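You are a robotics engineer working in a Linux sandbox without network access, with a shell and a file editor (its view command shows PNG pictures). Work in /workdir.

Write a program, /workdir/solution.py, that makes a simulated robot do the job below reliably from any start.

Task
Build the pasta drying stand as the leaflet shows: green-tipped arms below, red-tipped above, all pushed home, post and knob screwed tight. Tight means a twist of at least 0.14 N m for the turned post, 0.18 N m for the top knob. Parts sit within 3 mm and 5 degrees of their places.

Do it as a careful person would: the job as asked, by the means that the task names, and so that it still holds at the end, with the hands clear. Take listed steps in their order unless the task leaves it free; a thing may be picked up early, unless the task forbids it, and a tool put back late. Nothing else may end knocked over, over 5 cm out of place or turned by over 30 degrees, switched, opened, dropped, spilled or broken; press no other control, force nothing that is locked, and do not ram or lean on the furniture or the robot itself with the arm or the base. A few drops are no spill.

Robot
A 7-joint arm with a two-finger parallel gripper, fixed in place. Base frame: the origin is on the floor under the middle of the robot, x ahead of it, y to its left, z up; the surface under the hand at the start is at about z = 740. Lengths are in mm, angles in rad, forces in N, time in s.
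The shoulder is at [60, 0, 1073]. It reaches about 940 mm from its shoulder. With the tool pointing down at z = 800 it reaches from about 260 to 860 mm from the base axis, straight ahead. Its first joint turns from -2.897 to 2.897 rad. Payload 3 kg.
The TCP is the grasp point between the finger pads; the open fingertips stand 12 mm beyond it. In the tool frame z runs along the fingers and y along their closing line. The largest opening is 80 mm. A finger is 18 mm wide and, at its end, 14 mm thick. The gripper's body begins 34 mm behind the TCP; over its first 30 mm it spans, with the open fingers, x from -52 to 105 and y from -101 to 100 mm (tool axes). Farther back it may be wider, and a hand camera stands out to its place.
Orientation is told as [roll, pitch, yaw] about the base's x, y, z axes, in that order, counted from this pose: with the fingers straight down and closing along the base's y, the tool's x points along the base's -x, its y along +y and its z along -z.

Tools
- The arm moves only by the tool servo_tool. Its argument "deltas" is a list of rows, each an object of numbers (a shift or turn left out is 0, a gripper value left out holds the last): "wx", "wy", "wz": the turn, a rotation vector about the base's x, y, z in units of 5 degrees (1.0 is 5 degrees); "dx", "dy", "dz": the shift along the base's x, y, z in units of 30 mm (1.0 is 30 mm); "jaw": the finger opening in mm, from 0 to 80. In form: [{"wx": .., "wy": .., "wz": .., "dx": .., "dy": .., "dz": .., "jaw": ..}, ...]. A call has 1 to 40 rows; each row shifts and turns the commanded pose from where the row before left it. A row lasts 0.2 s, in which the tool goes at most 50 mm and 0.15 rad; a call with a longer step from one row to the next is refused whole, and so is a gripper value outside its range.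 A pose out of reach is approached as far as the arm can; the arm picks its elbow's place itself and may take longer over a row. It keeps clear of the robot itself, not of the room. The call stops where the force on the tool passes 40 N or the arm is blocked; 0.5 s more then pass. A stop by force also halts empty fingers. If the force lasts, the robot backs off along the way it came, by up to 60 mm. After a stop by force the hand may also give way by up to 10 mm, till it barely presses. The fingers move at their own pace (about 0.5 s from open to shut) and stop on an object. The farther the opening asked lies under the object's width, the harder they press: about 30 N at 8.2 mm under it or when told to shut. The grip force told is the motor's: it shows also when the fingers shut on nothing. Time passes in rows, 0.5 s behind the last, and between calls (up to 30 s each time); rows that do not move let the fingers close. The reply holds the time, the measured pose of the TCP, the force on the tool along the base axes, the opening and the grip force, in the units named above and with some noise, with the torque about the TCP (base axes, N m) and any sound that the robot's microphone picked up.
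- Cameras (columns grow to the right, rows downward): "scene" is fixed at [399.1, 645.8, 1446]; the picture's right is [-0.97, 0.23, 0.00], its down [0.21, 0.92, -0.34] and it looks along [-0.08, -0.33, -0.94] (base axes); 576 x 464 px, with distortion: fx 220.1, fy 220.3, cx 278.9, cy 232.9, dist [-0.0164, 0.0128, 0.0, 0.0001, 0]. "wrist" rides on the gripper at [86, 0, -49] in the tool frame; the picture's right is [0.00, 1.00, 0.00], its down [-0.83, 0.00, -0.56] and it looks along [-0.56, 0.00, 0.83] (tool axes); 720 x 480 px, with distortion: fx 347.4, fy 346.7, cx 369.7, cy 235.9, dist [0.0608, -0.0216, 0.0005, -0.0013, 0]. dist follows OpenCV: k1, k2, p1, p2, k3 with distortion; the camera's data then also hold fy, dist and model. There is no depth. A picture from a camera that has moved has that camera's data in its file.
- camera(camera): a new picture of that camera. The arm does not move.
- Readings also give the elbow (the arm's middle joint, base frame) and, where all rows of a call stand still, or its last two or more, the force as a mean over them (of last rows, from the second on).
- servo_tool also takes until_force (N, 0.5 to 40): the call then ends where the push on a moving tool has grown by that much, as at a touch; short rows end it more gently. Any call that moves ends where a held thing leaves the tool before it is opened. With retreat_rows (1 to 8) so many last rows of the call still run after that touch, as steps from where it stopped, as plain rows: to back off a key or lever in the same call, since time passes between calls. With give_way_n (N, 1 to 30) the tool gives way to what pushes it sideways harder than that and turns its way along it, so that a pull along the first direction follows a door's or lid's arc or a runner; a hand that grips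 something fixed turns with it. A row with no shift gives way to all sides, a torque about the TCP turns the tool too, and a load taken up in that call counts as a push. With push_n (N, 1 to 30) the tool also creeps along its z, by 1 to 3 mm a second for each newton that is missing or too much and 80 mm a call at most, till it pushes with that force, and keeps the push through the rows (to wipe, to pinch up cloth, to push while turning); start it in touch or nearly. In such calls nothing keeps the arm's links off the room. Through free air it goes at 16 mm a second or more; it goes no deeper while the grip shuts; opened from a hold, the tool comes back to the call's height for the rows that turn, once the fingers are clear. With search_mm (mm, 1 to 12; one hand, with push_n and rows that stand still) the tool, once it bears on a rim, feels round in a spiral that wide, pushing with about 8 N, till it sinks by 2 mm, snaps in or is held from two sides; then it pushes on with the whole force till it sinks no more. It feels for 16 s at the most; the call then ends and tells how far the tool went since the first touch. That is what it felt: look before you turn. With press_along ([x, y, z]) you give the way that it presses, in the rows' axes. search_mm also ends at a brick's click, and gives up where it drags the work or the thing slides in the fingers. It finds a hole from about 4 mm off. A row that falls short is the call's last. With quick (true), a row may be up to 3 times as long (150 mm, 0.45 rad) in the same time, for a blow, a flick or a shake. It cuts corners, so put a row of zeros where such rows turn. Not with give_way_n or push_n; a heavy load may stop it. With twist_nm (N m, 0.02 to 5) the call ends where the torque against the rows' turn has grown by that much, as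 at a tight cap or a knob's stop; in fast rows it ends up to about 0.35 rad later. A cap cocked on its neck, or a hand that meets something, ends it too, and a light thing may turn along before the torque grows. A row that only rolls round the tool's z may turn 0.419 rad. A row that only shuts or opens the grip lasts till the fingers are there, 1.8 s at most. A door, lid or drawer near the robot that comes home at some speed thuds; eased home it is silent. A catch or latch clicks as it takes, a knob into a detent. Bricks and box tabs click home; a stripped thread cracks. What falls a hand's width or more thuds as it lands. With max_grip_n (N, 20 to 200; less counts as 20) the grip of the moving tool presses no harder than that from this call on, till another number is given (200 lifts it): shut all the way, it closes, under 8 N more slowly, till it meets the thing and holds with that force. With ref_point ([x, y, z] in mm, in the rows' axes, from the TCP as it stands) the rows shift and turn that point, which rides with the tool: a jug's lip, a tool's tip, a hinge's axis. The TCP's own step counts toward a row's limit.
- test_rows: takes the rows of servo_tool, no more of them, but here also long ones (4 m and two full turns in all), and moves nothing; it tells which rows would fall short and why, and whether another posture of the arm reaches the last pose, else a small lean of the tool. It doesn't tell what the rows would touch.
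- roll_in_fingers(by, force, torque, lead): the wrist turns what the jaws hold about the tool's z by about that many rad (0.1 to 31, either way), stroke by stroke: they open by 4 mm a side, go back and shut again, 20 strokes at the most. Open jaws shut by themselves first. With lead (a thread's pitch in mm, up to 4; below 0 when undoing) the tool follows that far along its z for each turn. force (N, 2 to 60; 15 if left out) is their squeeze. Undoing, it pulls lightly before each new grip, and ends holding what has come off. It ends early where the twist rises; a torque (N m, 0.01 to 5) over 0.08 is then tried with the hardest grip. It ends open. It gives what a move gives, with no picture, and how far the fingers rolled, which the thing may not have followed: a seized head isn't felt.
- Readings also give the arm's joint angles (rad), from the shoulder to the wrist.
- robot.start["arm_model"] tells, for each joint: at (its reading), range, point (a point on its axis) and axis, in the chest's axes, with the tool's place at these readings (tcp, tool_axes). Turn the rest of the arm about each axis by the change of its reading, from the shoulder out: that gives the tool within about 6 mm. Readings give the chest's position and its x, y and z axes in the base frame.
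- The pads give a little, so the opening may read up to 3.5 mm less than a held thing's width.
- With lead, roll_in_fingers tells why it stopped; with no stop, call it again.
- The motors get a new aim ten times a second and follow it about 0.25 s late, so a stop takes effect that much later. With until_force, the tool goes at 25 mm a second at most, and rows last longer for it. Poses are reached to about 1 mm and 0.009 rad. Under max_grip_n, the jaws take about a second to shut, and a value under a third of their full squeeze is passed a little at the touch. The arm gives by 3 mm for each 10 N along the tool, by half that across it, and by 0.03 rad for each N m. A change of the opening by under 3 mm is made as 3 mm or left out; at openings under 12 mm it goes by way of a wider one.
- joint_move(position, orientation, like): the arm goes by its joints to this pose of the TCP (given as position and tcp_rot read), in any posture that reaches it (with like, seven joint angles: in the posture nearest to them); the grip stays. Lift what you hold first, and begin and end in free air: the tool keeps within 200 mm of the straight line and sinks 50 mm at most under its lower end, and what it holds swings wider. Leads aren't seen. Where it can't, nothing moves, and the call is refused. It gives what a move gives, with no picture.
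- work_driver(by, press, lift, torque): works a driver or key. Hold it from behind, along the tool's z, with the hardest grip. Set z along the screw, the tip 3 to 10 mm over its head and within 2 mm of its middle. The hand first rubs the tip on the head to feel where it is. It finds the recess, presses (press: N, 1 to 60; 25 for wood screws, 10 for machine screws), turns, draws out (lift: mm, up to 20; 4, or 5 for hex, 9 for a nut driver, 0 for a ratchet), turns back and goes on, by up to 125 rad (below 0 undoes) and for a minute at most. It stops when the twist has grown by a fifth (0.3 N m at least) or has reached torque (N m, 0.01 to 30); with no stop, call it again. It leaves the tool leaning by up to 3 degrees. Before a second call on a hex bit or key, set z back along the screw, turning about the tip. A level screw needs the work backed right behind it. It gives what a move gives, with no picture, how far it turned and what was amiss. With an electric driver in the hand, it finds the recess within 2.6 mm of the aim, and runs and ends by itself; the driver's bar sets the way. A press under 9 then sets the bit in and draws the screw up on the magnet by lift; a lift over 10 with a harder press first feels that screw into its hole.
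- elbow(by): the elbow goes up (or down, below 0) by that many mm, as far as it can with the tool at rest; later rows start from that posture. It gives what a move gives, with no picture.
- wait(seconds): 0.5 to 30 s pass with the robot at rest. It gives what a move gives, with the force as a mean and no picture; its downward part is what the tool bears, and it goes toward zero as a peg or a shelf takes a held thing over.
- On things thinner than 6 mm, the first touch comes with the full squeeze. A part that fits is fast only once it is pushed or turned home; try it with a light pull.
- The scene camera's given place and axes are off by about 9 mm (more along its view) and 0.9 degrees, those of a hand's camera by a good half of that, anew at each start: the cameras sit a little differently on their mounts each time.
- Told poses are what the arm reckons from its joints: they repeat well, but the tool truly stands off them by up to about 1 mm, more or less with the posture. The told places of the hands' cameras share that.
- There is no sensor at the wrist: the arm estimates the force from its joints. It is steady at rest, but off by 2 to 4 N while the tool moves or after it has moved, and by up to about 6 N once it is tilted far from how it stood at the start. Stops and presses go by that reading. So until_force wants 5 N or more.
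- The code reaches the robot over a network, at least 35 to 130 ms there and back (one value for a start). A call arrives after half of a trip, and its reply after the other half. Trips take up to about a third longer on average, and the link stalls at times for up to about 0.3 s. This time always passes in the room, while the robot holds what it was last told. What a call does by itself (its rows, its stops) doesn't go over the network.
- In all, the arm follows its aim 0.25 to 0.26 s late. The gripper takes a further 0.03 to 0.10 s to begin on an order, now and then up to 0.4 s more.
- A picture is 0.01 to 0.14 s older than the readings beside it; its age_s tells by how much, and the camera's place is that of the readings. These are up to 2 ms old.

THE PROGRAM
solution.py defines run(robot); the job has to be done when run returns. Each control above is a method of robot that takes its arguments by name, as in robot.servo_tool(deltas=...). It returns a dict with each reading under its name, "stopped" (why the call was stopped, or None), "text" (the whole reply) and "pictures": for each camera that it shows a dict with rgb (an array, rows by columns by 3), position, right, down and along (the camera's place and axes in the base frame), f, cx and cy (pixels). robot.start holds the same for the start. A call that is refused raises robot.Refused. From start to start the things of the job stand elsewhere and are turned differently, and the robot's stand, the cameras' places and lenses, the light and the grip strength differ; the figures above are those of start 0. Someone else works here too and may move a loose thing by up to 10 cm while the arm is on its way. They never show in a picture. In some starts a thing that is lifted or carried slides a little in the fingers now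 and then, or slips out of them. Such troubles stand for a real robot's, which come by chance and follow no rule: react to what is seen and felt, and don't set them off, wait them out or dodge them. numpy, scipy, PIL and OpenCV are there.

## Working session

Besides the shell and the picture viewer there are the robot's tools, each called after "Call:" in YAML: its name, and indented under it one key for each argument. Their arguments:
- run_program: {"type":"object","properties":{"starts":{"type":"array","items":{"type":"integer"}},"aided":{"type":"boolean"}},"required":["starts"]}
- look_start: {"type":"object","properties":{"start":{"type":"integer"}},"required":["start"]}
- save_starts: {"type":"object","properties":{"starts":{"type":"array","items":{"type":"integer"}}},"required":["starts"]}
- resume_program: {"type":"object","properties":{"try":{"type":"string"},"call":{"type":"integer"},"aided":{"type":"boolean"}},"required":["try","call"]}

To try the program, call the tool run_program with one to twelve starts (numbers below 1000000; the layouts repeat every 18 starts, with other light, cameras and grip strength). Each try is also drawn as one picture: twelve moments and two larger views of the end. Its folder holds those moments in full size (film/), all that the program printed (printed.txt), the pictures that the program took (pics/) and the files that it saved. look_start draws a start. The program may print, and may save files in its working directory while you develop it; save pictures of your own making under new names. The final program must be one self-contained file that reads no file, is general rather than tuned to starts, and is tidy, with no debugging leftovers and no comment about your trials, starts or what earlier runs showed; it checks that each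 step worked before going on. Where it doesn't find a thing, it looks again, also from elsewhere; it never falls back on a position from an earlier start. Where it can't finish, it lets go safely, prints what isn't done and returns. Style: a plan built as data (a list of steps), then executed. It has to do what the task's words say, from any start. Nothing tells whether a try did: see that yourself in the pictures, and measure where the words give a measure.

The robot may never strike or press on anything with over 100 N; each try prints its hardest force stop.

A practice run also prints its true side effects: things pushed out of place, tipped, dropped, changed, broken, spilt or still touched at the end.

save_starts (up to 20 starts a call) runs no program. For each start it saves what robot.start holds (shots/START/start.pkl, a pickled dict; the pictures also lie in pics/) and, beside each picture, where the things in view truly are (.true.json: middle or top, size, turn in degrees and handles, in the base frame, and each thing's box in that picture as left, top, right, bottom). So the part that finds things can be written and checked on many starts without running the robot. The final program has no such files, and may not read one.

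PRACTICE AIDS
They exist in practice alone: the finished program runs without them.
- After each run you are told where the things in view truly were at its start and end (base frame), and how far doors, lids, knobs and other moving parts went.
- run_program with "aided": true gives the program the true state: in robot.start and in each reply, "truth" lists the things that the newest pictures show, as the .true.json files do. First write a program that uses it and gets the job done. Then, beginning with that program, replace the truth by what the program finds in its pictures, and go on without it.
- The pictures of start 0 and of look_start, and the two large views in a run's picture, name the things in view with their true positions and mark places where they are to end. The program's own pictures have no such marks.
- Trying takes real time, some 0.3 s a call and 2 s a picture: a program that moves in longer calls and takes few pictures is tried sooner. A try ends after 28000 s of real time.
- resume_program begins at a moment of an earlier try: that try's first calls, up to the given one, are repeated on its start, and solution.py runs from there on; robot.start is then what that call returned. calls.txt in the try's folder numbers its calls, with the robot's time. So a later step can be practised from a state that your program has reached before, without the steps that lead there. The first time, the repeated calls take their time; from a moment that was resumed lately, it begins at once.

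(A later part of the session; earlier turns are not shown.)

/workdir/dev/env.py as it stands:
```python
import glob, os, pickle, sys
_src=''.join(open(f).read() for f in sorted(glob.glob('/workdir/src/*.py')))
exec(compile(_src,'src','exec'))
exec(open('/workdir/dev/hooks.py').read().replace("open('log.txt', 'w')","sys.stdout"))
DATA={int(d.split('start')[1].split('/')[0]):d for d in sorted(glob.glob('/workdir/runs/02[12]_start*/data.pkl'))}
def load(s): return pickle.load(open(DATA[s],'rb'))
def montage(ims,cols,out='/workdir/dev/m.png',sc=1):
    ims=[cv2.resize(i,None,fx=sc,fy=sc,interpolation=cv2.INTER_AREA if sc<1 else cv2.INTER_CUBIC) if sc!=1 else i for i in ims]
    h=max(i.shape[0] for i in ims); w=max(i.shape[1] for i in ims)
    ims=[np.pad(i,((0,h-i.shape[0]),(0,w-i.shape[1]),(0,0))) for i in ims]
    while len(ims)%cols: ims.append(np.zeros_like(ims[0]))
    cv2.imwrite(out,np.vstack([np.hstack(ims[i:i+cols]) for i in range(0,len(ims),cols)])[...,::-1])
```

```bash
cd /workdir && cat src/f_job.py
```

```text
# ------------------------------------------------------------------------------------- the job

GRIP_AT = {POST: 100, HUB: 38, KNOB: 20, GREEN: 86, RED: 82}        # along the part, from its origin
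OPENING = {POST: 55, HUB: 80, KNOB: 55, GREEN: 26, RED: 26}
# How far over its seat a part first rests, and how far over that it stands where it misses the hole.
RESTS = {POST: (5, 9), HUB: (0, 68), KNOB: (8, 4)}
PITCH = 1.25
HOLE_DEPTH = HUB_FLAT - HOLE_BOTTOM
TAPS = np.vstack([ring(0, 1), ring(1.5, 6), ring(2.9, 12), ring(4.3, 16)])
TWIST = 18 * DEG
TIGHT_TWIST = 0.22      # N m


def grips(thing):
    """The ways to take a thing from above, each with a cost."""
    point, line = apply(thing.place, Z * GRIP_AT[thing.part]), axis(thing.place)
    if not thing.lying:
        return [(0, frame(point, thing.place[:3, :3] @ heading(turn * np.pi / 4), -Z)) for turn in range(8)]
    point[2] = max(point[2], TABLE_Z + 15)
    square = frame(point, line, np.cross(line, np.cross(line, Z)))
    return [(abs(roll) / 3 + abs(pitch), square @ pose(turn=X * roll * DEG) @ pose(turn=Y * pitch * DEG))
            for roll in (0, -7, 7, -14, 14) for pitch in (0, 6, -6, 15, -15)]


class Job:
    """The steps of the job.  Each can be begun again after a setback."""

    def __init__(self, robot):
        self.hand = Hand(robot)
        self.eyes = Eyes(robot, self.hand)
        self.scene = Scene(self.hand, self.eyes)
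        self.source = None      # where the held part was taken from

    @contextmanager
    def leaving_by(self, way, opening):
        """However the work inside ends, the hand backs off by this shift, open unless it carries a part."""
        try:
            yield
        finally:
            if not self.hand.held:
                self.hand.set_jaw(opening)
            self.hand.follow([pose(way) @ self.hand.aim], step=20)

    def close_on(self, width):
        self.hand.set_jaw(0)
        if not -4 < self.hand.gap - width < 2:
            raise Setback(f"the fingers closed to {self.hand.gap:.0f} mm on a thing {width:.0f} mm wide")

    def reach_in(self, goal, opening):
        """Brings the open fingers round a thing, feeling their way."""
        hand = self.hand
        hand.go(goal @ pose(-Z * 55), jaw=opening, step=20)
        if hand.feel(axis(goal) * 55, force=12):
            raise Setback("the fingers met something")
        hand.settle(goal)

    def fetch(self, part):
        """Picks up the part of this kind that lies nearest to the stand."""
        hand, scene = self.hand, self.scene
        if hand.held:
            return
        things = [thing for thing in scene.loose if thing.part is part]
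        if not things:
            raise Setback(f"no {part.name} is to be seen")
        thing = min(things, key=lambda thing: norm(thing.middle - origin(scene.stand)))
        left_out = (thing, RACK) if part in HOLES else (thing,)
        for _ in range(3):
            options = [(cost, [grip @ pose(-Z * 85), pose(Z * 15) @ grip, grip]) for cost, grip in grips(thing)]
            grip = options[scene.visit(options, OPENING[part], *left_out)][1][-1]
            goal = scene.locate(thing) @ grip
            shift, turn = difference(grip, goal)
            if norm(shift) < 5 and norm(turn) < 5 * DEG:
                break
        with self.leaving_by(Z * 15, OPENING[part]):
            self.reach_in(goal, OPENING[part])
            self.close_on(part.width)
            self.take(thing)
        hand.go(pose(Z * 15) @ goal @ pose(-Z * 50))

    def take(self, thing):
        """Notes the thing as held, centred by the fingers.  A long one may lie farther along than it did."""
        hand = self.hand
        held = inv(hand.place) @ thing.place
        across = -Z if thing.lying else axis(held, 0)
        hand.held = Thing(thing.part, frame(origin(held) * (1, 0, 1), across, axis(held) * (1, 0, 1)))
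        try:
            if thing.part.length > 100 and abs(origin(self.scene.seen_hold(self.eyes.look(), GOOD_FIT) - held)[0]) > 4:
                raise Setback(f"the {thing.part.name} is not where it was")
        except Setback:
            hand.held = None
            raise
        self.source = hand.place @ hand.held.place
        self.scene.loose.remove(thing)

    def put_back(self):
        """Lays the held part down where it came from."""
        hand, part = self.hand, self.hand.held.part
        goal = self.source @ inv(hand.held.place)
        self.scene.visit([(0, [pose(Z * 15) @ goal @ pose(-Z * 50), pose(Z * 15) @ goal])], 0, RACK)
        hand.go(pose(Z * 15) @ goal)
        with self.leaving_by(-axis(goal) * 60, OPENING[part]):
            hand.feel(-Z * 15)
            self.scene.loose.append(Thing(part, self.source))
            hand.held = None

    def set_on(self, part):
        """Sets the post on the foot's stud, or the hub or the knob on the post's pin."""
        hand, scene = self.hand, self.scene
        self.fetch(part)
        rest, rim = RESTS[part]
        if part is HUB:     # turned so that the hand can get at each of its holes
            first = bearing(hand.kinematics.outward(origin(scene.stand))) + 30 * DEG
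            turns = first + np.arange(8) * np.pi / 4
        else:
            turns = np.arange(0, 360, 10) * DEG
        places = [pose(Z * (origin(SEAT[part])[2] + rest), Z * turn) for turn in turns]
        tools = [pose(origin(scene.stand)) @ place @ inv(hand.held.place) for place in places]
        options = [(0, [pose(Z * (rim + 35)) @ tool, tool @ pose(-Z * 70), tool]) for tool in tools]
        place = places[scene.visit(options, 0, POST, HUB)]
        view = self.eyes.look()
        scene.check_hold(view)
        if axis(hand.place)[2] < -0.7:
            scene.stand = pose(scene.foot_shift(view) / 2) @ scene.stand
        goal = pose(origin(scene.stand)) @ place
        with self.leaving_by(Z * (rim + 25), OPENING[part]):
            self.lower(goal, rim)
            hand.release(OPENING[part])
            hand.shift(-axis(hand.place) * 70, step=20)
        if part is HUB:
            scene.stand = pose(origin(scene.stand)) @ pose(turn=Z * bearing(axis(place, 0)))
        scene.built.append(Thing(part, pose(Z * rest) @ SEAT[part]))

    def lower(self, goal, rim):
        """Lowers the held part to its place, tapping round till its hole lets it sink."""
        hand = self.hand
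        end = origin(hand.held.place)

        def height():
            return apply(hand.place, end)[2] - origin(goal)[2]

        hand.settle(pose(Z * (rim + 3)) @ goal @ inv(hand.held.place), end)
        over = hand.aim
        for x, y in TAPS:
            way = [pose(Z * (origin(over) - origin(hand.aim))[2]) @ hand.aim, pose((x, y, 0)) @ over, pose((x, y, -6.5)) @ over]
            if not hand.follow(way, step=3):
                break
            if height() < rim - 2.2:
                hand.shift(-Z * max(height() - 2, 0), step=4) if rim < 20 else hand.feel(-Z * (height() - 2))
                if hand.feel(-Z * 10, force=6, step=1.5) and -2.5 < height() < max(rim - 15, 2.5):
                    return
                break
        hand.follow([pose(Z * (origin(over) - origin(hand.aim))[2]) @ hand.aim], step=6)
        raise Setback(f"the {hand.held.part.name} did not find its place")

    def mount(self, part):
        if not self.scene.fitted(part):
            self.set_on(part)
        if self.scene.confirm_top() > RESTS[part][0] + 3:
            raise Setback(f"the {part.name} does not sit down")

    def screw_down(self, part, height, width):
        """Spins the post or the knob down its thread, gripping from above at this height over the table."""
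        hand, scene = self.hand, self.scene
        if not scene.fitted(part):
            self.mount(part)
        thing = scene.fitted(part)[0]
        rest = origin(thing.place)[2] - origin(SEAT[part])[2]
        point = apply(scene.stand, Z * (height + rest))
        goal = frame(point, -hand.kinematics.outward(point), -Z)
        scene.visit([(0, [goal @ pose(-Z * 85), goal])], width + 22, part, HUB)
        scene.foot_shift(self.eyes.look(), limit=3)
        with self.leaving_by(Z * 70, width + 22):
            self.reach_in(goal, width + 22)
            self.close_on(width)
            needed, total = rest / PITCH * 2 * np.pi, 0
            while total < needed + 25:
                rolled, stopped = hand.roll(by=10, force=25, torque=0.12, lead=PITCH)
                total += max(rolled, 1)
                if stopped and total > needed - 6:
                    break
            else:
                raise Setback(f"the {part.name} does not come to the end of its thread")
        thing.place = SEAT[part]
        if scene.confirm_top() > 2.5:
            raise Setback(f"the {part.name} is not down on its seat")

    def tighten(self, part):
        """Gives the post a last turn by its wood, or the knob by its waist, pressing the foot on the table."""
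        hand, scene = self.hand, self.scene
        point = apply(scene.stand @ SEAT[part], Z * GRIP_AT[part])
        ways = [frame(point, Z, heading(a)) if part is POST else frame(point, heading(a), -Z) for a in np.arange(0, 360, 10) * DEG]
        stroke = about(point, -Z * 35 * DEG)
        start = ways[scene.visit([(0, [way @ pose(-Z * 85), stroke @ way, way]) for way in ways], OPENING[part], part, HUB)]
        scene.foot_shift(self.eyes.look(), limit=10)
        with self.leaving_by(-axis(start) * 80, OPENING[part]):
            self.reach_in(start, OPENING[part])
            hard_strokes = 0
            for _ in range(10):
                self.close_on(part.width)
                hand.shift(-Z * 3)
                hard_strokes += not hand.follow([stroke @ hand.aim], swing=0.07, twist_nm=TIGHT_TWIST)
                hand.set_jaw(OPENING[part])
                hand.go(start)
                if hard_strokes == 4:
                    break
            else:
                raise Setback(f"the {part.name} does not get tight")
        scene.inspect()

    def make_room(self):
        """Moves the stand by its knob, if the hand could not get at the racks or round the stand otherwise."""
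        hand, scene = self.hand, self.scene
        here = origin(scene.stand)
        shifts = grid(np.arange(-250, 251, 10), np.arange(-250, 251, 10), [0])
        spots = here + shifts
        reach = norm(hand.kinematics.outward(spots), axis=1)
        lack = [450 - reach, reach - 600, 170 - scene.leaflet[0].distance(spots),
                [100 - cv2.pointPolygonTest(scene.table, tuple(spot[:2]), True) for spot in spots]]
        lack += [(290 if arm.part is RED else 190) - norm((spots - arm.middle)[:, :2], axis=1) for arm in scene.loose]
        for thing in scene.obstacles(*SEAT):
            room = [thing.distance(here + shifts * share + Z * 20) for share in np.linspace(0, 1, 6)]
            lack.append(3 * (min(room[0][0], 95) - np.min(room, axis=0)))
        shift = shifts[np.argmin(norm(shifts, axis=1) + 5 * np.maximum(lack, 0).sum(axis=0))]
        if norm(shift) < 15:
            return
        point = apply(scene.stand @ SEAT[KNOB], Z * GRIP_AT[KNOB])
        ways = [frame(point, heading(a), -Z) for a in np.arange(0, 360, 15) * DEG]
        start = ways[scene.visit([(0, [way @ pose(-Z * 85), pose(shift) @ way, way]) for way in ways], OPENING[KNOB], KNOB, HUB)]
        scene.foot_shift(self.eyes.look())
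        with self.leaving_by(Z * 70, OPENING[KNOB]):
            self.reach_in(start, OPENING[KNOB])
            self.close_on(KNOB.width)
            hand.shift(Z * 8, step=3)
            hand.shift(shift, step=6)
            hand.shift(-Z * 8, step=3)
        scene.stand = pose(shift) @ scene.stand
        scene.inspect()

    def free_holes(self, part):
        taken = [axis(arm.place) for arm in self.scene.fitted(part)]
        return [hole for hole in HOLES[part] if all(axis(hole) @ line < 0.9 for line in taken)]

    def next_hole(self, part):
        """The free hole that points farthest from the arms still to be fetched."""
        scene = self.scene
        others = [arm.middle for arm in scene.loose if arm.part is part] or [origin(scene.stand)]
        return max(self.free_holes(part), key=lambda hole: norm(apply(scene.stand @ hole, Z * 150) - np.mean(others, axis=0)))

    def arm_tool(self, hole, gap, roll):
        """The tool's pose where the held arm's end is so far from the hole's bottom."""
        return self.scene.stand @ hole @ pose(Z * gap, Z * roll) @ inv(self.hand.held.place)

    def feed(self, hole, distance, pace=2.3):
        """Feeds the held arm along its hole, twisting it to and fro so that a light push is enough."""
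        hand = self.hand
        line, point = axis(self.scene.stand @ hole), origin(hand.aim @ hand.held.place)
        count = 1 + int(np.ceil(abs(distance) / pace))
        twists = [TWIST * (-1) ** k for k in range(count - 1)] + [0]
        travel = np.r_[np.arange(0.5, count - 1), count - 1] * distance / (count - 1)
        aims = [pose(-line * way) @ about(point, line * twist) @ hand.aim for way, twist in zip(travel, twists)]
        if not hand.follow(aims, swing=0.1):
            raise Setback(f"the arm was stopped in its hole: {hand.reply['stopped']}")

    def arm_gap(self, hole):
        """How far the held arm's end is from the bottom of its hole, which it must have entered."""
        hand, scene, view = self.hand, self.scene, self.eyes.look()
        scene.check_hold(view)
        stand = pose(scene.foot_shift(view, limit=15)) @ scene.stand
        *aside, gap = origin(inv(stand @ hole) @ hand.place @ hand.held.place)
        if gap > HOLE_DEPTH - 5 or norm(aside) > 5:
            raise Setback("the arm missed its hole")
        return gap

    def insert(self, part):
        """Fetches an arm and works it into a free hole."""
        hand, scene = self.hand, self.scene
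        self.fetch(part)
        hole = self.next_hole(part)
        rolls = np.array([0, -8, 8]) * DEG
        options = [(abs(roll) * 20, [pose(Z * 25) @ self.arm_tool(hole, HOLE_DEPTH + 15, roll)]
                    + [self.arm_tool(hole, gap, roll + twist) for gap in (HOLE_DEPTH, 0) for twist in (-TWIST, TWIST)]) for roll in rolls]
        roll = rolls[scene.visit(options)]
        hand.go(self.arm_tool(hole, HOLE_DEPTH + 10, roll))
        view = self.eyes.look()
        scene.check_hold(view)
        scene.stand = pose(scene.foot_shift(view)) @ scene.stand
        line = axis(scene.stand @ hole)
        hand.settle(self.arm_tool(hole, HOLE_DEPTH + 3, roll), origin(hand.held.place))
        outside = pose(line * 12) @ hand.aim
        try:
            hand.shift(-line * 7, step=2.5)
            self.feed(hole, 7)
            gap = self.arm_gap(hole)
        except Setback:
            self.feed(hole, -12)
            hand.go(outside)
            raise
        scene.built.append(Thing(part, hole))
        self.finish_feed(hole, gap + 2, 2.3)

    def finish_feed(self, hole, distance, pace):
        hand = self.hand
        with self.leaving_by(-axis(hand.place) * 60, OPENING[hand.held.part]):
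            try:
                self.feed(hole, distance, pace)
            finally:
                hand.held = None

    def gauge(self, arm):
        """Looks down on an arm in the stand.  Gives its place and how far it is short of home."""
        hand, scene = self.hand, self.scene
        line = axis(scene.stand @ arm.place)
        point = apply(scene.stand, Z * 330)
        turns = np.array([0, -10, 10, -25, 25]) * DEG
        backs = [heading(bearing(line) + turn) for turn in turns]
        scene.visit([(abs(turn) * 20, [frame(point + back * 110, back, -Z)]) for turn, back in zip(turns, backs)])
        hand.set_jaw(80)
        view = self.eyes.look()
        scene.fit_stand([view], 10)
        thing = arm.moved(scene.stand)
        others = [other.moved(scene.stand) for other in scene.built if other is not arm]
        fit = self.eyes.fit([view], [thing], thing.place, (0, 0, 10, 2, 2, 0), 20, others)
        if fit.quality < GOOD_FIT:
            scene.built.remove(arm)
            raise Setback(f"a {arm.part.name} is missing from its hole")
        thing = thing.moved(fit.motion)
        return thing, origin(inv(scene.stand @ arm.place) @ thing.place)[2]

    def drive_home(self, arm):
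        """Measures an arm in the stand, and pushes it on till it is home."""
        hand, scene = self.hand, self.scene
        for _ in range(3):
            thing, gap = self.gauge(arm)
            if gap < 1.6:
                return
            grip = frame(apply(thing.place, Z * GRIP_AT[arm.part]), axis(thing.place), -Z)
            scene.visit([(0, [grip @ pose(-Z * 70), grip])], OPENING[arm.part], arm.part)
            with self.leaving_by(Z * 20, OPENING[arm.part]):
                self.reach_in(grip, OPENING[arm.part])
                self.close_on(arm.part.width)
                hand.held = thing.moved(inv(hand.place))
                self.finish_feed(arm.place, gap + 3, 1.0)
        raise Setback(f"a {arm.part.name} stays {gap:.0f} mm short of home")

    def add_arms(self, part, count):
        """Brings the number of these arms in the stand up to count."""
        while len(self.scene.fitted(part)) < count:
            self.insert(part)
        self.drive_home(self.scene.fitted(part)[-1])

    def check_arms(self):
        for part in HOLES:
            if self.free_holes(part):
                self.add_arms(part, len(HOLES[part]))
        for arm in self.scene.built[len(SEAT):]:
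            self.drive_home(arm)

    def survey(self):
        if not self.hand.held:
            self.hand.set_jaw(80)
        self.scene.survey()

    def find_parts(self):
        self.survey()
        for part in STOCK:
            if self.scene.missing(part):
                raise Setback(f"a {part.name} is not to be seen")

    def withdraw(self):
        """Puts back what is still held, and lifts the hand clear."""
        hand = self.hand
        if hand.held:
            self.put_back()
        hand.follow([hand.raised(hand.joints, TABLE_Z + 400)[0]])


# ------------------------------------------------------------------------------------ the plan

@dataclass
class Step:
    name: str
    action: object
    arguments: tuple = ()


PLAN = [
    Step("find the parts", Job.find_parts),
    Step("stand the post on the foot's stud", Job.mount, (POST,)),
    Step("screw the post down by its pin", Job.screw_down, (POST, FOOT_TOP + POST_LENGTH - 26, 10)),
    Step("tighten the post", Job.tighten, (POST,)),
    Step("slide the hub onto the pin", Job.mount, (HUB,)),
    Step("set the knob on the pin", Job.mount, (KNOB,)),
    Step("screw the knob down", Job.screw_down, (KNOB, HUB_BASE + HUB_HEIGHT + GRIP_AT[KNOB], KNOB.width)),
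    Step("tighten the knob", Job.tighten, (KNOB,)),
    Step("make room round the stand", Job.make_room),
    *[Step(f"push {part.name} {count} home", Job.add_arms, (part, count)) for part in (GREEN, RED) for count in (1, 2, 3, 4)],
    Step("check that all the arms are still home", Job.check_arms),
]
ATTEMPTS = 5


def carry_out(job, step, troubles):
    """Tries a step, with a new look over the table after each setback.  Tells whether it worked."""
    for attempt in range(ATTEMPTS):
        try:
            if attempt > 1 and job.hand.held:
                job.put_back()
            if attempt and step.action is not Job.find_parts:
                job.survey()
            step.action(job, *step.arguments)
            return True
        except troubles as trouble:
            print(f"Setback in '{step.name}': {trouble}")
    return False


def run(robot):
    job, troubles = Job(robot), (Setback, robot.Refused)
    undone = list(itertools.dropwhile(lambda step: carry_out(job, step, troubles), PLAN))
    try:
        job.withdraw()
    except troubles as trouble:
        print(f"The hand could not withdraw: {trouble}")
    print("Not done: " + "; ".join(step.name for step in undone) if undone else "The stand is built.")
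```

```bash
cd /workdir; ls; ls dev; ls -d runs/* 2>/dev/null | tail -12; cat dev/lg.sh dev/build.sh dev/ed.py dev/vw.py dev/trace.py dev/hooks.py
```

```text
__pycache__
bak
dev
pics
runs
shots
solution.py
src
start0
build.sh
col.py
ed.py
env.py
gather.py
hooks.py
k1.py
last.sh
lay.png
lay.py
lay2.py
lg.sh
lib0.py
lib1.py
m.png
m2.png
mont.py
sc0.png
sc1.png
t_cal.py
t_dims.py
t_dims2.py
t_find.py
t_foot.py
t_hold.py
t_hole.py
t_stand.py
trace.py
vw.py
wr0.png
wr1.png
x.py
runs/028_start0
runs/028_start1
runs/028_start10
runs/028_start11
runs/028_start4
runs/028_start5
runs/028_start8
runs/028_start9
runs/029_start4
runs/030_start4
runs/031_start4
runs/032_start4
#!/bin/bash
# lg.sh run [from-regex] [lines]: compact log
awk -v pat="${2:-.}" '$0~pat{p=1} p' /workdir/runs/$1*/log.txt | sed -E "s/'//g; s/servo_tool //; s/, /,/g; s/ \[\]//g; s/stopped in row/row/; s/: the (force on the tool|torque grew).*//; s/\{by[^}]*\}//; s/\.0([],) ])/\1/g; s/-tipped arm//; s/: /:/g; s/^ +/ /" | cut -c1-${W:-170} | head -${3:-60}
#!/bin/bash
# build.sh [extra dev files]: solution.py = src + extras
cd /workdir; cat src/*.py "$@" > solution.py; python3 -m py_compile solution.py
def edit(p, *pairs):
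    s=open(p).read()
    for a,b in pairs:
        assert s.count(a)==1,(p,a[:60],s.count(a))
        s=s.replace(a,b)
    open(p,'w').write(s)
def cut(p,start,end,new):
    s=open(p).read(); i=s.index(start); j=s.index(end,i) if end else len(s); open(p,'w').write(s[:i]+new+s[j:])
exec(open('/workdir/dev/env.py').read())
PARTS={p.name:p for p in (FOOT,POST,HUB,KNOB,GREEN,RED,LEAFLET,RACK)}
class views:
    def __init__(s,run): s.D={d['n']:d for d in pickle.load(open(glob.glob(f'/workdir/runs/{run}*/views.pkl')[0],'rb'))}; s.log=open(glob.glob(f'/workdir/runs/{run}*/log.txt')[0]).read()
    def __iter__(s): return iter(s.D)
    def tagged(s,tag): return sorted({int(n) for n in re.findall(r'(?:%s) #(\d+)'%tag,s.log)}&set(s.D))
    def __getitem__(s,n):
        d=s.D[n]
        eyes=Eyes.__new__(Eyes); eyes.balance=d.get('balance',np.ones(3,np.float32)); eyes.mount=d['mount']; pic=dict(d['pic'],rgb=cv2.imdecode(d['pic']['rgb'],1))
        held=d['held'] and Thing(PARTS[d['held'][0]],d['held'][1])
        v=View(pic,eyes,d['tool'],[Thing(fingers(d['gap']),d['tool'])]+([held.moved(d['tool'])] if held else []))
        v.d=d; v.held=held; v.standing=[Thing(PARTS[n],d['stand']@p) for n,p in d['built']]; return v
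def scene_of(v):
    sc=Scene.__new__(Scene); sc.eyes=v.eyes; sc.built=[Thing(PARTS[a],p) for a,p in v.d['built']]; sc.stand=v.d['stand'].copy(); return sc
def draw(view,things,im=None,col=(255,255,0),sc=1):
    im=cv2.resize(view.rgb.astype(np.uint8),None,fx=sc,fy=sc,interpolation=cv2.INTER_CUBIC) if im is None else im
    bodies=[(t,p) for t in things+[h for h in view.hand_things if h.part not in [t.part for t in things]] for p in t.part.pieces]
    for t in things:
        for p in t.part.pieces:
            P,n=view.outline(t,p,bodies)
            if len(P):
                for u in view.project(P): cv2.circle(im,tuple(int(round((x+.5)*sc-.5)) for x in u),0,col)
    return im


# ---- dev tracing
import traceback as _tb
_S = dict(truth={}, job=None, n=0, depth=0, views=[])
def _f(v, d=1): return np.round(np.asarray(v, float), d).tolist()
def _t(): return _S['job'].hand.reply['t'] if _S['job'] else 0
class _Robot:
    def __init__(s, r): s._r = r; s.start = r.start; s.Refused = r.Refused
    def __getattr__(s, name):
        fn = getattr(s._r, name)
        def call(**kw):
            _S['n'] += 1
            try: r = fn(**kw)
            except s.Refused as e: log('   REFUSED', name, e); raise
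            if name == 'camera':
                _S['truth'] = r.get('truth', []); _S['pic'] = r['pictures'][kw['camera']]
            else:
                odd = [l for l in r['text'].split('\n') if any(w in l for w in ('sound', 'heard', 'thud', 'click', 'crack'))]
                if name == 'roll_in_fingers' or r['stopped'] or odd or 'twist_nm' in kw:
                    log('     #%d' % _S['n'], name, {k: v for k, v in kw.items() if k not in ('deltas', 'like', 'orientation', 'position')}, 'p', r['position'], 'F', r['wrist_force'], 'T', r['ft_torque'], 'gap', r['finger_gap'],
                        re.findall(r'rolled: \S+', r['text']), (r['stopped'] or '')[:40], odd)
            return r
        return call
def _near(thing):
    key = {FOOT: 'foot', POST: 'post', HUB: 'hub', KNOB: 'knob', GREEN: 'green', RED: 'red', LEAFLET: 'leaflet'}[thing.part]
    c = [t for t in _S['truth'] if key in t['name']]
    if not c: return None
    return min(c, key=lambda t: norm(np.array(t['centre']) - thing.middle))
def _err(thing):
    t = _near(thing)
    if t is None: return 'unseen'
    e = thing.middle - t['centre']
    if thing.part is FOOT: e[2] += 7
    s = 'err %s' % _f(e)
    if thing.part is HUB: s += ' yaw %.1f' % wrap(bearing(axis(thing.place, 0)) / DEG - t['yaw'], 90)
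    elif abs(axis(thing.place)[2]) < .7: s += ' yaw %.1f' % wrap(bearing(axis(thing.place)) / DEG - t['yaw'] - (90 if thing.part in HOLES else 0), 180 if thing.part in HOLES else 360)
    return s + ' tilt %.1f/%s' % (np.degrees(np.arccos(np.clip(axis(thing.place)[2], -1, 1))), t['tilt'])
def _wrap(cls, name, after):
    fn = getattr(cls, name)
    def w(self, *a, **k):
        try: r = fn(self, *a, **k)
        except Setback:
            if 'fit' in _S and name != 'survey': log('   x', name, '#%d' % _S['n'], _q())
            raise
        try: after(self, r, *a)
        except Exception: log(_tb.format_exc())
        return r
    setattr(cls, name, w)
def _after_look(self, v):
    _S['views'].append(dict(pic=_S['pic'], tool=v.tool, gap=self.hand.gap, n=_S['n'], truth=_S['truth'], mount=self.mount, balance=self.balance,
        held=self.hand.held and (self.hand.held.part.name, self.hand.held.place), stand=_S['job'].scene.stand, built=[(t.part.name, t.place) for t in _S['job'].scene.built]))
    if _S['truth']: _S.setdefault('all', {}).update({(t['name'], tuple(t['centre'])): t for t in _S['truth']})
def _after_fit(self, fit, *a): _S['fit'] = fit
def _q(): return {k[:2]: round(float(v), 2) for k, v in _S['fit'].support.items()}
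def _after_survey(self, r):
    keep = _S['truth']; _S['truth'] = list(_S.pop('all', {}).values())
    log('   survey:', '; '.join(t.part.name[:4] + ' ' + _err(t).split(' tilt')[0][4:] for t in self.standing[:1] + self.loose), 'leaflet', _f(origin(self.leaflet[0].place), 0), _f(bearing(axis(self.leaflet[0].place, 0)) / DEG, 0), 'true', (_near(self.leaflet[0]) or {}).get('centre'))
    _S['truth'] = keep
_wrap(Eyes, 'look', _after_look); _wrap(Eyes, 'fit', _after_fit); _wrap(Eyes, 'best_fit', _after_fit); _wrap(Scene, 'survey', _after_survey)
_wrap(Scene, 'sweep', lambda s, v: log('   sweep', [(round(bearing(s.hand.kinematics.outward(origin(w.tool))) / DEG), round(float(w.maps['table'].mean()), 2)) for w in v]))
_wrap(Scene, 'calibrate', lambda s, v, *a: log('   calib', _q(), _f(origin(s.eyes.mount)), _f(difference(np.eye(4), s.eyes.mount)[1] / DEG), 'bal', _f(s.eyes.balance, 2)))
_wrap(Scene, 'fit_stand', lambda s, f, v, *a: log('   stand', len(v), _q(), _f(origin(s.stand)[:2]), _err(s.standing[min(len(s.built) - 1, 2)])))
_wrap(Scene, 'locate', lambda s, m, t: log('   locate #%d' % _S['n'], t.part.name[:5], _q(), 'moved', _f(t.middle - apply(inv(m), t.middle)), _err(t)))
_wrap(Job, 'gauge', lambda s, r, a: log('   gauge #%d' % _S['n'], _q(), 'gap %.1f' % r[1], _err(r[0]), 'true gap', _true_gap(r[0]), 'z', (_near(r[0]) or {'centre': [0] * 3})['centre'][2], _twists()))
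_wrap(Job, 'arm_gap', lambda s, r, a: log('   arm_gap %.1f' % r))
_wrap(Scene, 'confirm_top', lambda s, v, *a: log('   top', s.built[-1].part.name, _q(), 'over seat %.1f' % v, _err(s.standing[-1])))
_wrap(Scene, 'inspect', lambda s, v, *a: log('   inspect', [round(float(w.hole_evidence(s.standing[2])), 1) for w in v] if len(s.built) > 2 else '', _twists()))
_wrap(Scene, 'foot_shift', lambda s, d, v, *a: log('   foot #%d' % _S['n'], _q(), 'shift', _f(d[:2]), _err(s.standing[0].moved(pose(d))), 'F', _f(s.hand.force)))
_wrap(Scene, 'seen_hold', lambda s, d, v, *a: log('   hold #%d' % _S['n'], _q(), 'end', _f(origin(s.hand.held.place)), 'seen', _f(origin(d)), 'pitch %.1f' % (difference(s.hand.held.place, d)[1][1] / DEG), _err(Thing(s.hand.held.part, v.tool @ d)), 'gap', s.hand.gap, s.hand.reply['finger_force']))
_wrap(Scene, 'examine', lambda s, r, t: log('   examine #%d' % _S['n'], t.part.name[:5], _q(), _f(t.middle), _err(t)))
def _twists():
    y = {t['name'][-4:]: t['yaw'] for t in _S['truth']}
    return 'foot %s post-foot %.0f knob-post %.0f hub %s' % (y.get('foot'), wrap(y.get('post', 0) - y.get('foot', 0), 360), wrap(y.get('knob', 0) - y.get('post', 0), 360), y.get(' hub'))
def _true_gap(thing):
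    t, h = _near(thing), [t for t in _S['truth'] if 'hub' in t['name']]
    return round(norm((np.array(t['centre']) - h[0]['centre'])[:2]) - thing.part.length / 2 - 8, 1) if t and h else None
import glob as _glob
_PARTS = {p.name: p for p in (FOOT, POST, HUB, KNOB, GREEN, RED, LEAFLET, RACK)}
def _state(job):
    s = job.scene; L = lambda ts: [(t.part.name, t.place) for t in ts]
    return dict(mount=job.eyes.mount, seat=job.eyes.seat, balance=job.eyes.balance, aim=job.hand.aim, stand=s.stand, table=s.table, sweeps=s.sweeps, built=L(s.built), loose=L(s.loose), leaflet=L(s.leaflet), racks=[(k.name, t.place) for k, t in s.racks.items()])
def _restore(job, d):
    s = job.scene; L = lambda ts: [Thing(_PARTS[n], p) for n, p in ts]
    job.eyes.mount, job.eyes.seat, job.eyes.balance, job.hand.aim, s.stand, s.table, s.sweeps = (d[k] for k in ('mount', 'seat', 'balance', 'aim', 'stand', 'table', 'sweeps'))
    job.eyes.calibrated = True; s.built, s.loose, s.leaflet, s.racks = L(d['built']), L(d['loose']), L(d['leaflet']), {_PARTS[n]: Thing(RACK, p) for n, p in d['racks']}
_carry = carry_out
def carry_out(job, step, troubles):
    _S['job'] = job; t0 = _tm.process_time(); log('==', step.name, '#%d' % _S['n'], 't', _t())
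    _S.setdefault('states', {})[step.name] = (_S['n'], _state(job)); _pk.dump(_S['states'], open('states.pkl', 'wb'))
    if globals().get('RESUME') and not _S.get('resumed'):
        _restore(job, _pk.load(open(_glob.glob('/workdir/runs/%s*/states.pkl' % RESUME[0])[0], 'rb'))[RESUME[1]][1]); _S['resumed'] = True
    if globals().get('STOP_AT') == step.name: return False
    return _carry(job, step, troubles)
def print(*a):
    log('!!', '#%d' % _S['n'], *a); __import__('builtins').print(*a)
_run = run
def run(robot):
    if globals().get('RESUME'):
        model = _pk.load(open(_glob.glob('/workdir/runs/%s*/model.pkl' % RESUME[0])[0], 'rb'))
        robot.start = dict(robot.wait(seconds=0.5), arm_model=model, pictures=robot.camera(camera='wrist')['pictures'])
        _S['n'] = _pk.load(open(_glob.glob('/workdir/runs/%s*/states.pkl' % RESUME[0])[0], 'rb'))[RESUME[1]][0] + 2
        del PLAN[:[s.name for s in PLAN].index(RESUME[1])]
    _pk.dump(robot.start['arm_model'], open('model.pkl', 'wb'))
    try: _run(_Robot(robot))
    except Exception: log(_tb.format_exc()); raise
    finally:
        log('end', _t(), 'cpu %.0f' % _tm.process_time())
        for v in _S['views']: v['pic'] = dict(v['pic'], rgb=cv2.imencode('.png', v['pic']['rgb'])[1])
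        _pk.dump(_S['views'], open('views.pkl', 'wb'))


# ---- dev hooks
import pickle as _pk, time as _tm
np.set_printoptions(precision=2, suppress=True, linewidth=200)
_LOG = open('log.txt', 'w')
def log(*a): __import__('builtins').print(*a, file=_LOG, flush=True)
def truth_things(truth):
    out = []
    for t in truth:
        n = t['name']; c = np.array(t['centre'], float); y = t['yaw'] * DEG
        if 'foot' in n: out.append(Thing(FOOT, pose([c[0], c[1], TABLE_Z])))
        elif 'hub' in n: out.append(Thing(HUB, pose(c - Z * 28, Z * y)))
        elif 'knob' in n: out.append(Thing(KNOB, pose(c - Z * 17)))
        elif 'post' in n: out.append(Thing(POST, frame(c - heading(y) * 106.5, Z, heading(y)) if t['tilt'] > 45 else pose(c - Z * 106.5)))
        elif 'tipped' in n:
            p = GREEN if 'green' in n else RED; u = heading(y + np.pi / 2); out.append(Thing(p, frame(c - u * p.length / 2, Z, u)))
        elif 'leaflet' in n:
            u = heading(y + np.pi / 2); out.append(Thing(LEAFLET, frame(np.array([c[0], c[1], TABLE_Z]) - u * 96, u, Z * np.cos(LEAFLET_LEAN) + u * np.sin(LEAFLET_LEAN))))
    return out
```

```bash
cd /workdir && W=190 dev/lg.sh 028_start1/ '.' 200 | grep -v "hold #\|foot #\|locate #" | head -130
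```

```text
awk: fatal: cannot open file `/workdir/runs/028_start1/*/log.txt' for reading: No such file or directory
```

View /workdir/start0/pics/000_scene.png

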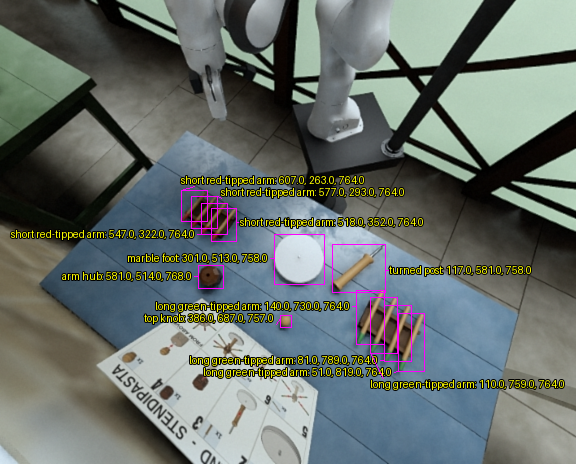

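```bash
cd /workdir && sed -i 's#/workdir/runs/$1\*/log.txt#/workdir/runs/$1/log.txt#' dev/lg.sh && sed -i "s#runs/{run}\*/#runs/{run}/#g" dev/vw.py && W=190 dev/lg.sh 028_start1 '.' 300 | grep -v "hold #\|foot #\|locate #" | head -130
```

```text
== find the parts #0 t 0.0
 sweep [(73,0.5),(104,0.31),(41,0.58),(10,0.4)]
 calib {br:0.97} [1.2,-6.3,4.1] [0.1,-0.2,-0.1] bal [0.98,0.99,1.02]
 survey:foot [-0.2,-0.3,0]; post [0.4,-0.8,0] yaw -0.3; gree [1.3,-0.9,0] yaw -0.3; gree [0.4,-0.2,0] yaw -0.3; gree [0.9,-0.4,0] yaw -0.3; gree [-0.2,-0.8,0] yaw -0.1; red- [-1.1,-1.5,0] ya
== stand the post on the foots stud #21 t 28.2
 #45 {until_force:6} p [242.6,567.5,868.5] F [1.9,-2.8,-1.1] T [-0.26,-0.08,0] gap 27 row 4
 stand 3 {st:0.8,br:0.99,wo:0.99} [241.8,567.5] err [-0.2,0.5,-0.5] tilt 0.0/0
 inspect  foot 48 post-foot 102 knob-post 68 hub 24.0
 top post {st:0.81,wo:0.99} over seat 4.7 err [-0.2,0.5,-0.5] tilt 0.0/0
== screw the post down by its pin #55 t 80.2
 #67 roll_in_fingers  p [242.1,567.4,952.8] F [0.4,0,0.9] T [0.05,-0.07,-0.08] gap 17.8 [rolled:10.001] 
 #68 roll_in_fingers  p [242.7,567.5,951.1] F [1.7,-0.8,1.5] T [0.11,-0.03,-0.03] gap 17.8 [rolled:10.001] 
 #69 roll_in_fingers  p [242,567.2,949.9] F [1.2,-1.1,2] T [0.16,-0.08,-0.04] gap 16.9 [rolled:4.625] the twist at the wrist rose to the torqu
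 stand 3 {st:0.79,br:0.99,wo:0.99} [242.8,566.4] err [0.8,0.4,-0.5] tilt 0.0/0
 inspect  foot 48 post-foot 121 knob-post 49 hub 24.0
 top post {st:0.84,wo:0.99} over seat -0.2 err [0.8,0.4,-0.5] tilt 0.0/0
== tighten the post #77 t 215.1
 #92 {twist_nm:0.22} p [242.6,566.7,862] F [1.4,-4.7,-2.7] T [-0.34,-0.43,0] gap 26.8 row 3
 #97 {twist_nm:0.22} p [243.3,566.5,861.6] F [1.7,-5.5,0.8] T [-0.2,0.07,0.1] gap 27 row 2
 #102 {twist_nm:0.22} p [242.1,565.8,861.6] F [0.4,-5.2,-0.1] T [-0.07,-0.13,0.22] gap 27.1 row 3
 #107 {twist_nm:0.22} p [244.3,566.7,862.2] F [1.9,-5.3,-0.1] T [-0.04,-0.31,0.01] gap 26.8 row 3
 stand 3 {st:0.77,br:0.99,wo:1.0} [242,566.4] err [-0,0.4,-0.5] tilt 0.0/0
 inspect  foot 48 post-foot 102 knob-post 68 hub 24.0
== slide the hub onto the pin #118 t 263.3
 #138 {until_force:6} p [242.1,566.5,945] F [1.1,-0.6,3.2] T [0.03,-0.01,-0.07] gap 57.8 row 5
 stand 3 {da:0.79,st:0.53,br:1,wo:0.98} [241.8,566.4] err [-0.2,-0.6,0] yaw -44.3 tilt 0.0/0
 inspect [4.1,3.7,4.1] foot 48 post-foot 102 knob-post 68 hub 57.0
 top hub {da:0.79} over seat 0 err [-0.2,-0.6,0] yaw 0.7 tilt 0.0/0
== set the knob on the pin #148 t 305.1
 #170 {until_force:6} p [241.8,566.4,990.6] F [0.9,-1.8,1.4] T [0.1,-0.11,0.01] gap 30.8 row 4
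 stand 3 {da:0.72,br:0.99,wo:0.91} [241.9,566.3] err [0.9,0.3,0] yaw 1 tilt 0.0/0
 inspect [4,3.8,4.3] foot 48 post-foot 102 knob-post 97 hub 57.0
 top knob {wo:0.91} over seat 7.3 err [-0.1,0.3,0] tilt 0.0/0
== screw the knob down #180 t 346.3
 #189 roll_in_fingers  p [242.6,566.3,989.8] F [0.5,-0.9,1.2] T [0.09,-0.11,-0.08] gap 48.1 [rolled:10.001] 
 #190 roll_in_fingers  p [242.1,566.2,989.1] F [1,-3.4,1.6] T [0.31,0.02,0.02] gap 48.1 [rolled:10.001] 
 #191 roll_in_fingers  p [242,566.3,987.5] F [2,-0.2,0.4] T [0.2,0.01,-0.05] gap 48.1 [rolled:10.001] 
 #192 roll_in_fingers  p [242.6,566.4,986.7] F [0,-0.8,2.7] T [0.2,-0.17,-0.06] gap 48 [rolled:7.505] the twist at the wrist rose to the torqu
 stand 3 {da:0.74,br:1,wo:0.94} [242.1,566.4] err [0.1,0.4,0] yaw -0.2 tilt 0.0/0
 inspect [4.1,3.9,4.1] foot 48 post-foot 103 knob-post 85 hub 58.0
 top knob {wo:0.88} over seat -0.1 err [0.1,0.4,0] tilt 0.0/0
== tighten the knob #200 t 546.8
 #209 {twist_nm:0.22} p [242,566.5,982.8] F [-0.1,-1.2,4.4] T [0.21,-0.11,-0.1] gap 31.6 row 2
 #214 {twist_nm:0.22} p [242.1,566.5,982.9] F [1.8,-1.1,3.5] T [0.14,0.17,-0.03] gap 31.3 row 2
 #219 {twist_nm:0.22} p [242.5,566.5,983] F [2.3,-2.5,2.7] T [0.38,0.05,-0.24] gap 31.3 row 3
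 #224 {twist_nm:0.22} p [242.3,566.5,983] F [0,-1.3,2.8] T [0.27,-0.22,-0.2] gap 31.2 row 2
 stand 3 {da:0.79,br:0.99,wo:0.93} [242.2,566.4] err [0.2,0.4,0] yaw -0.1 tilt 0.0/0
 inspect [4.2,4,4.4] foot 48 post-foot 103 knob-post 81 hub 58.0
== make room round the stand #234 t 588.4
 stand 3 {da:0.84,br:1,wo:0.93} [262.2,546.9] err [0.2,-0.1,0] yaw -0.1 tilt 0.0/0
 inspect [4,3.7,4.2] foot 48 post-foot 103 knob-post 80 hub 58.0
== push green 1 home #256 t 619.5
 arm_gap 11.1
 stand 1 {gr:0.93,wo:0.97} [261.7,547.3] err [0.7,0.3,0] yaw -0.5 tilt 0.0/0
 gauge #288 {gr:0.98,wo:0.95} gap -0.7 err [-0.4,-0.3,-0.3] yaw -0.5 tilt 90.2/90 true gap -0 z 921 foot 47 post-foot 104 knob-post 80 hub 58.0
== push green 2 home #288 t 666.1
 arm_gap 10.3
 stand 1 {gr:0.87,wo:0.93} [262.5,546.5] err [0.5,-0.5,0] yaw -0.4 tilt 0.0/0
 gauge #324 {gr:1,wo:0.97} gap -0.3 err [-0.1,0.3,0.5] yaw -0.4 tilt 89.6/90 true gap -0 z 921 foot 48 post-foot 103 knob-post 81 hub 58.0
== push green 3 home #324 t 716.9
 arm_gap 10.8
 stand 1 {gr:0.79,wo:0.96} [262.8,546.2] err [-0.2,-0.8,0] yaw -0.6 tilt 0.0/0
 gauge #359 {gr:1,wo:0.96} gap -0.9 err [0.4,-1.1,-0.2] yaw 0.4 tilt 90.1/90 true gap -0.9 z 921 foot 47 post-foot 104 knob-post 80 hub 58.0
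== push green 4 home #359 t 768.5
 #370 {} p [123.4,819.5,765.1] F [0.1,-3.1,3] T [0.26,-0.34,-0.15] gap 10.8 row 1
 arm_gap 10.8
 stand 1 {gr:0.7,wo:0.79} [262.9,546.4] err [-0.1,0.4,0] yaw -0.4 tilt 0.0/0
 gauge #391 {gr:1,wo:0.98} gap -0.6 err [-0,-0.1,-0.1] yaw -0.4 tilt 90.1/90 true gap -0.4 z 921 foot 47 post-foot 104 knob-post 80 hub 58.0
== push red 1 home #391 t 817.7
 arm_gap 10.5
 stand 1 {gr:0.78,re:0.83,wo:0.91} [262.8,546.3] err [0.8,-0.7,0] yaw 0.1 tilt 0.0/0
 gauge #423 {re:0.99} gap 0.1 err [1.2,0.4,0.2] yaw 0.1 tilt 91.6/92 true gap -1 z 943 foot 48 post-foot 103 knob-post 81 hub 58.0
== push red 2 home #423 t 871.2
 arm_gap 10.3
 stand 1 {gr:0.84,re:0.51,wo:0.87} [262.4,546] err [0.4,0,0] yaw -0 tilt 0.0/0
 gauge #450 {re:1.0} gap 0.1 err [0.3,0.3,0.4] yaw 0.3 tilt 91.4/92 true gap 0 z 943 foot 48 post-foot 104 knob-post 80 hub 58.0
== push red 3 home #450 t 918.0
 arm_gap 10.7
 stand 1 {gr:0.85,re:0.57,wo:0.82} [263,545.8] err [0,-0.2,0] yaw -0.6 tilt 0.0/0
 gauge #477 {re:0.98} gap -0.4 err [-0.1,0.4,-0.1] yaw -0.6 tilt 91.8/92 true gap -0.4 z 943 foot 47 post-foot 104 knob-post 80 hub 58.0
== push red 4 home #477 t 964.8
 arm_gap 9.9
 stand 1 {gr:0.85,re:0.45,wo:0.79} [262.3,545] err [0.3,-0,0] yaw -0.9 tilt 0.0/0
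 gauge #508 {re:0.98} gap -0.1 err [0.4,0.5,0.3] yaw -0.8 tilt 91.5/92 true gap 0.3 z 943 foot 46 post-foot 104 knob-post 80 hub 57.0
== check that all the arms are still home #508 t 1012.8
 stand 1 {gr:0.81,re:0.2,wo:0.73} [262.4,544.7] err [0.4,-0.3,0] yaw -0.7 tilt 0.0/0
 gauge #511 {gr:0.96,wo:0.96} gap -1 err [-0,-0.3,-1.2] yaw -0.6 tilt 90.8/91 true gap -0.6 z 921 foot 46 post-foot 104 knob-post 80 hub 57.0
 stand 1 {gr:0.82,re:0.27,wo:0.76} [262.7,544.7] err [0.7,-0.3,0] yaw -1 tilt 0.0/0
 gauge #514 {gr:1,wo:0.96} gap -0.5 err [-0.1,0.1,-0.3] yaw -0.1 tilt 90.2/91 true gap -0.6 z 921 foot 46 post-foot 104 knob-post 80 hub 57.0
 stand 1 {gr:0.8,re:0.18,wo:0.75} [262.5,544.4] err [0.5,-0.6,0] yaw -0.7 tilt 0.0/0
 gauge #517 {gr:1,wo:0.96} gap -0.9 err [0.6,-1,-0.6] yaw 0.3 tilt 90.4/90 true gap -0.6 z 921 foot 46 post-foot 104 knob-post 80 hub 57.0
 stand 1 {gr:0.71,re:0.44,wo:0.71} [262.4,544.4] err [0.4,-0.6,0] yaw -0.5 tilt 0.0/0
 gauge #520 {gr:1,wo:0.96} gap -0.5 err [0.3,-0.5,-0.1] yaw -0.5 tilt 90.1/90 true gap -0.6 z 921 foot 46 post-foot 104 knob-post 80 hub 57.0
 stand 1 {gr:0.8,re:0.42,wo:0.76} [262.6,544.1] err [0.6,-0.9,0] yaw -0.7 tilt 0.0/0
 gauge #524 {re:0.99} gap -0.2 err [0.5,-0.5,-0.1] yaw 0.1 tilt 91.9/92 true gap -0.6 z 943 foot 46 post-foot 104 knob-post 80 hub 57.0
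 stand 1 {gr:0.87,re:0.34,wo:0.86} [262.6,544.4] err [0.6,-0.6,0] yaw -1 tilt 0.0/0
 gauge #528 {re:1.0} gap -0.5 err [0.6,0.1,-0.2] yaw 0.4 tilt 91.9/92 true gap -0.4 z 943 foot 46 post-foot 104 knob-post 80 hub 57.0
 stand 1 {gr:0.86,re:0.47,wo:0.74} [262.2,544.5] err [0.2,-0.5,0] yaw -0.7 tilt 0.0/0
 gauge #531 {re:0.94} gap -0.1 err [0.6,-0.1,0.2] yaw -0.7 tilt 91.6/92 true gap -0.6 z 943 foot 46 post-foot 104 knob-post 80 hub 57.0
 stand 1 {gr:0.81,re:0.45,wo:0.78} [262.7,544.7] err [0.7,-0.3,0] yaw -0.9 tilt 0.0/0
 gauge #534 {re:1.0} gap -0.4 err [0.8,0.6,-0.2] yaw -0.8 tilt 91.9/92 true gap 0.3 z 943 foot 46 post-foot 104 knob-post 80 hub 57.0
!! #535 The stand is built.
end 1067.3 cpu 38
```

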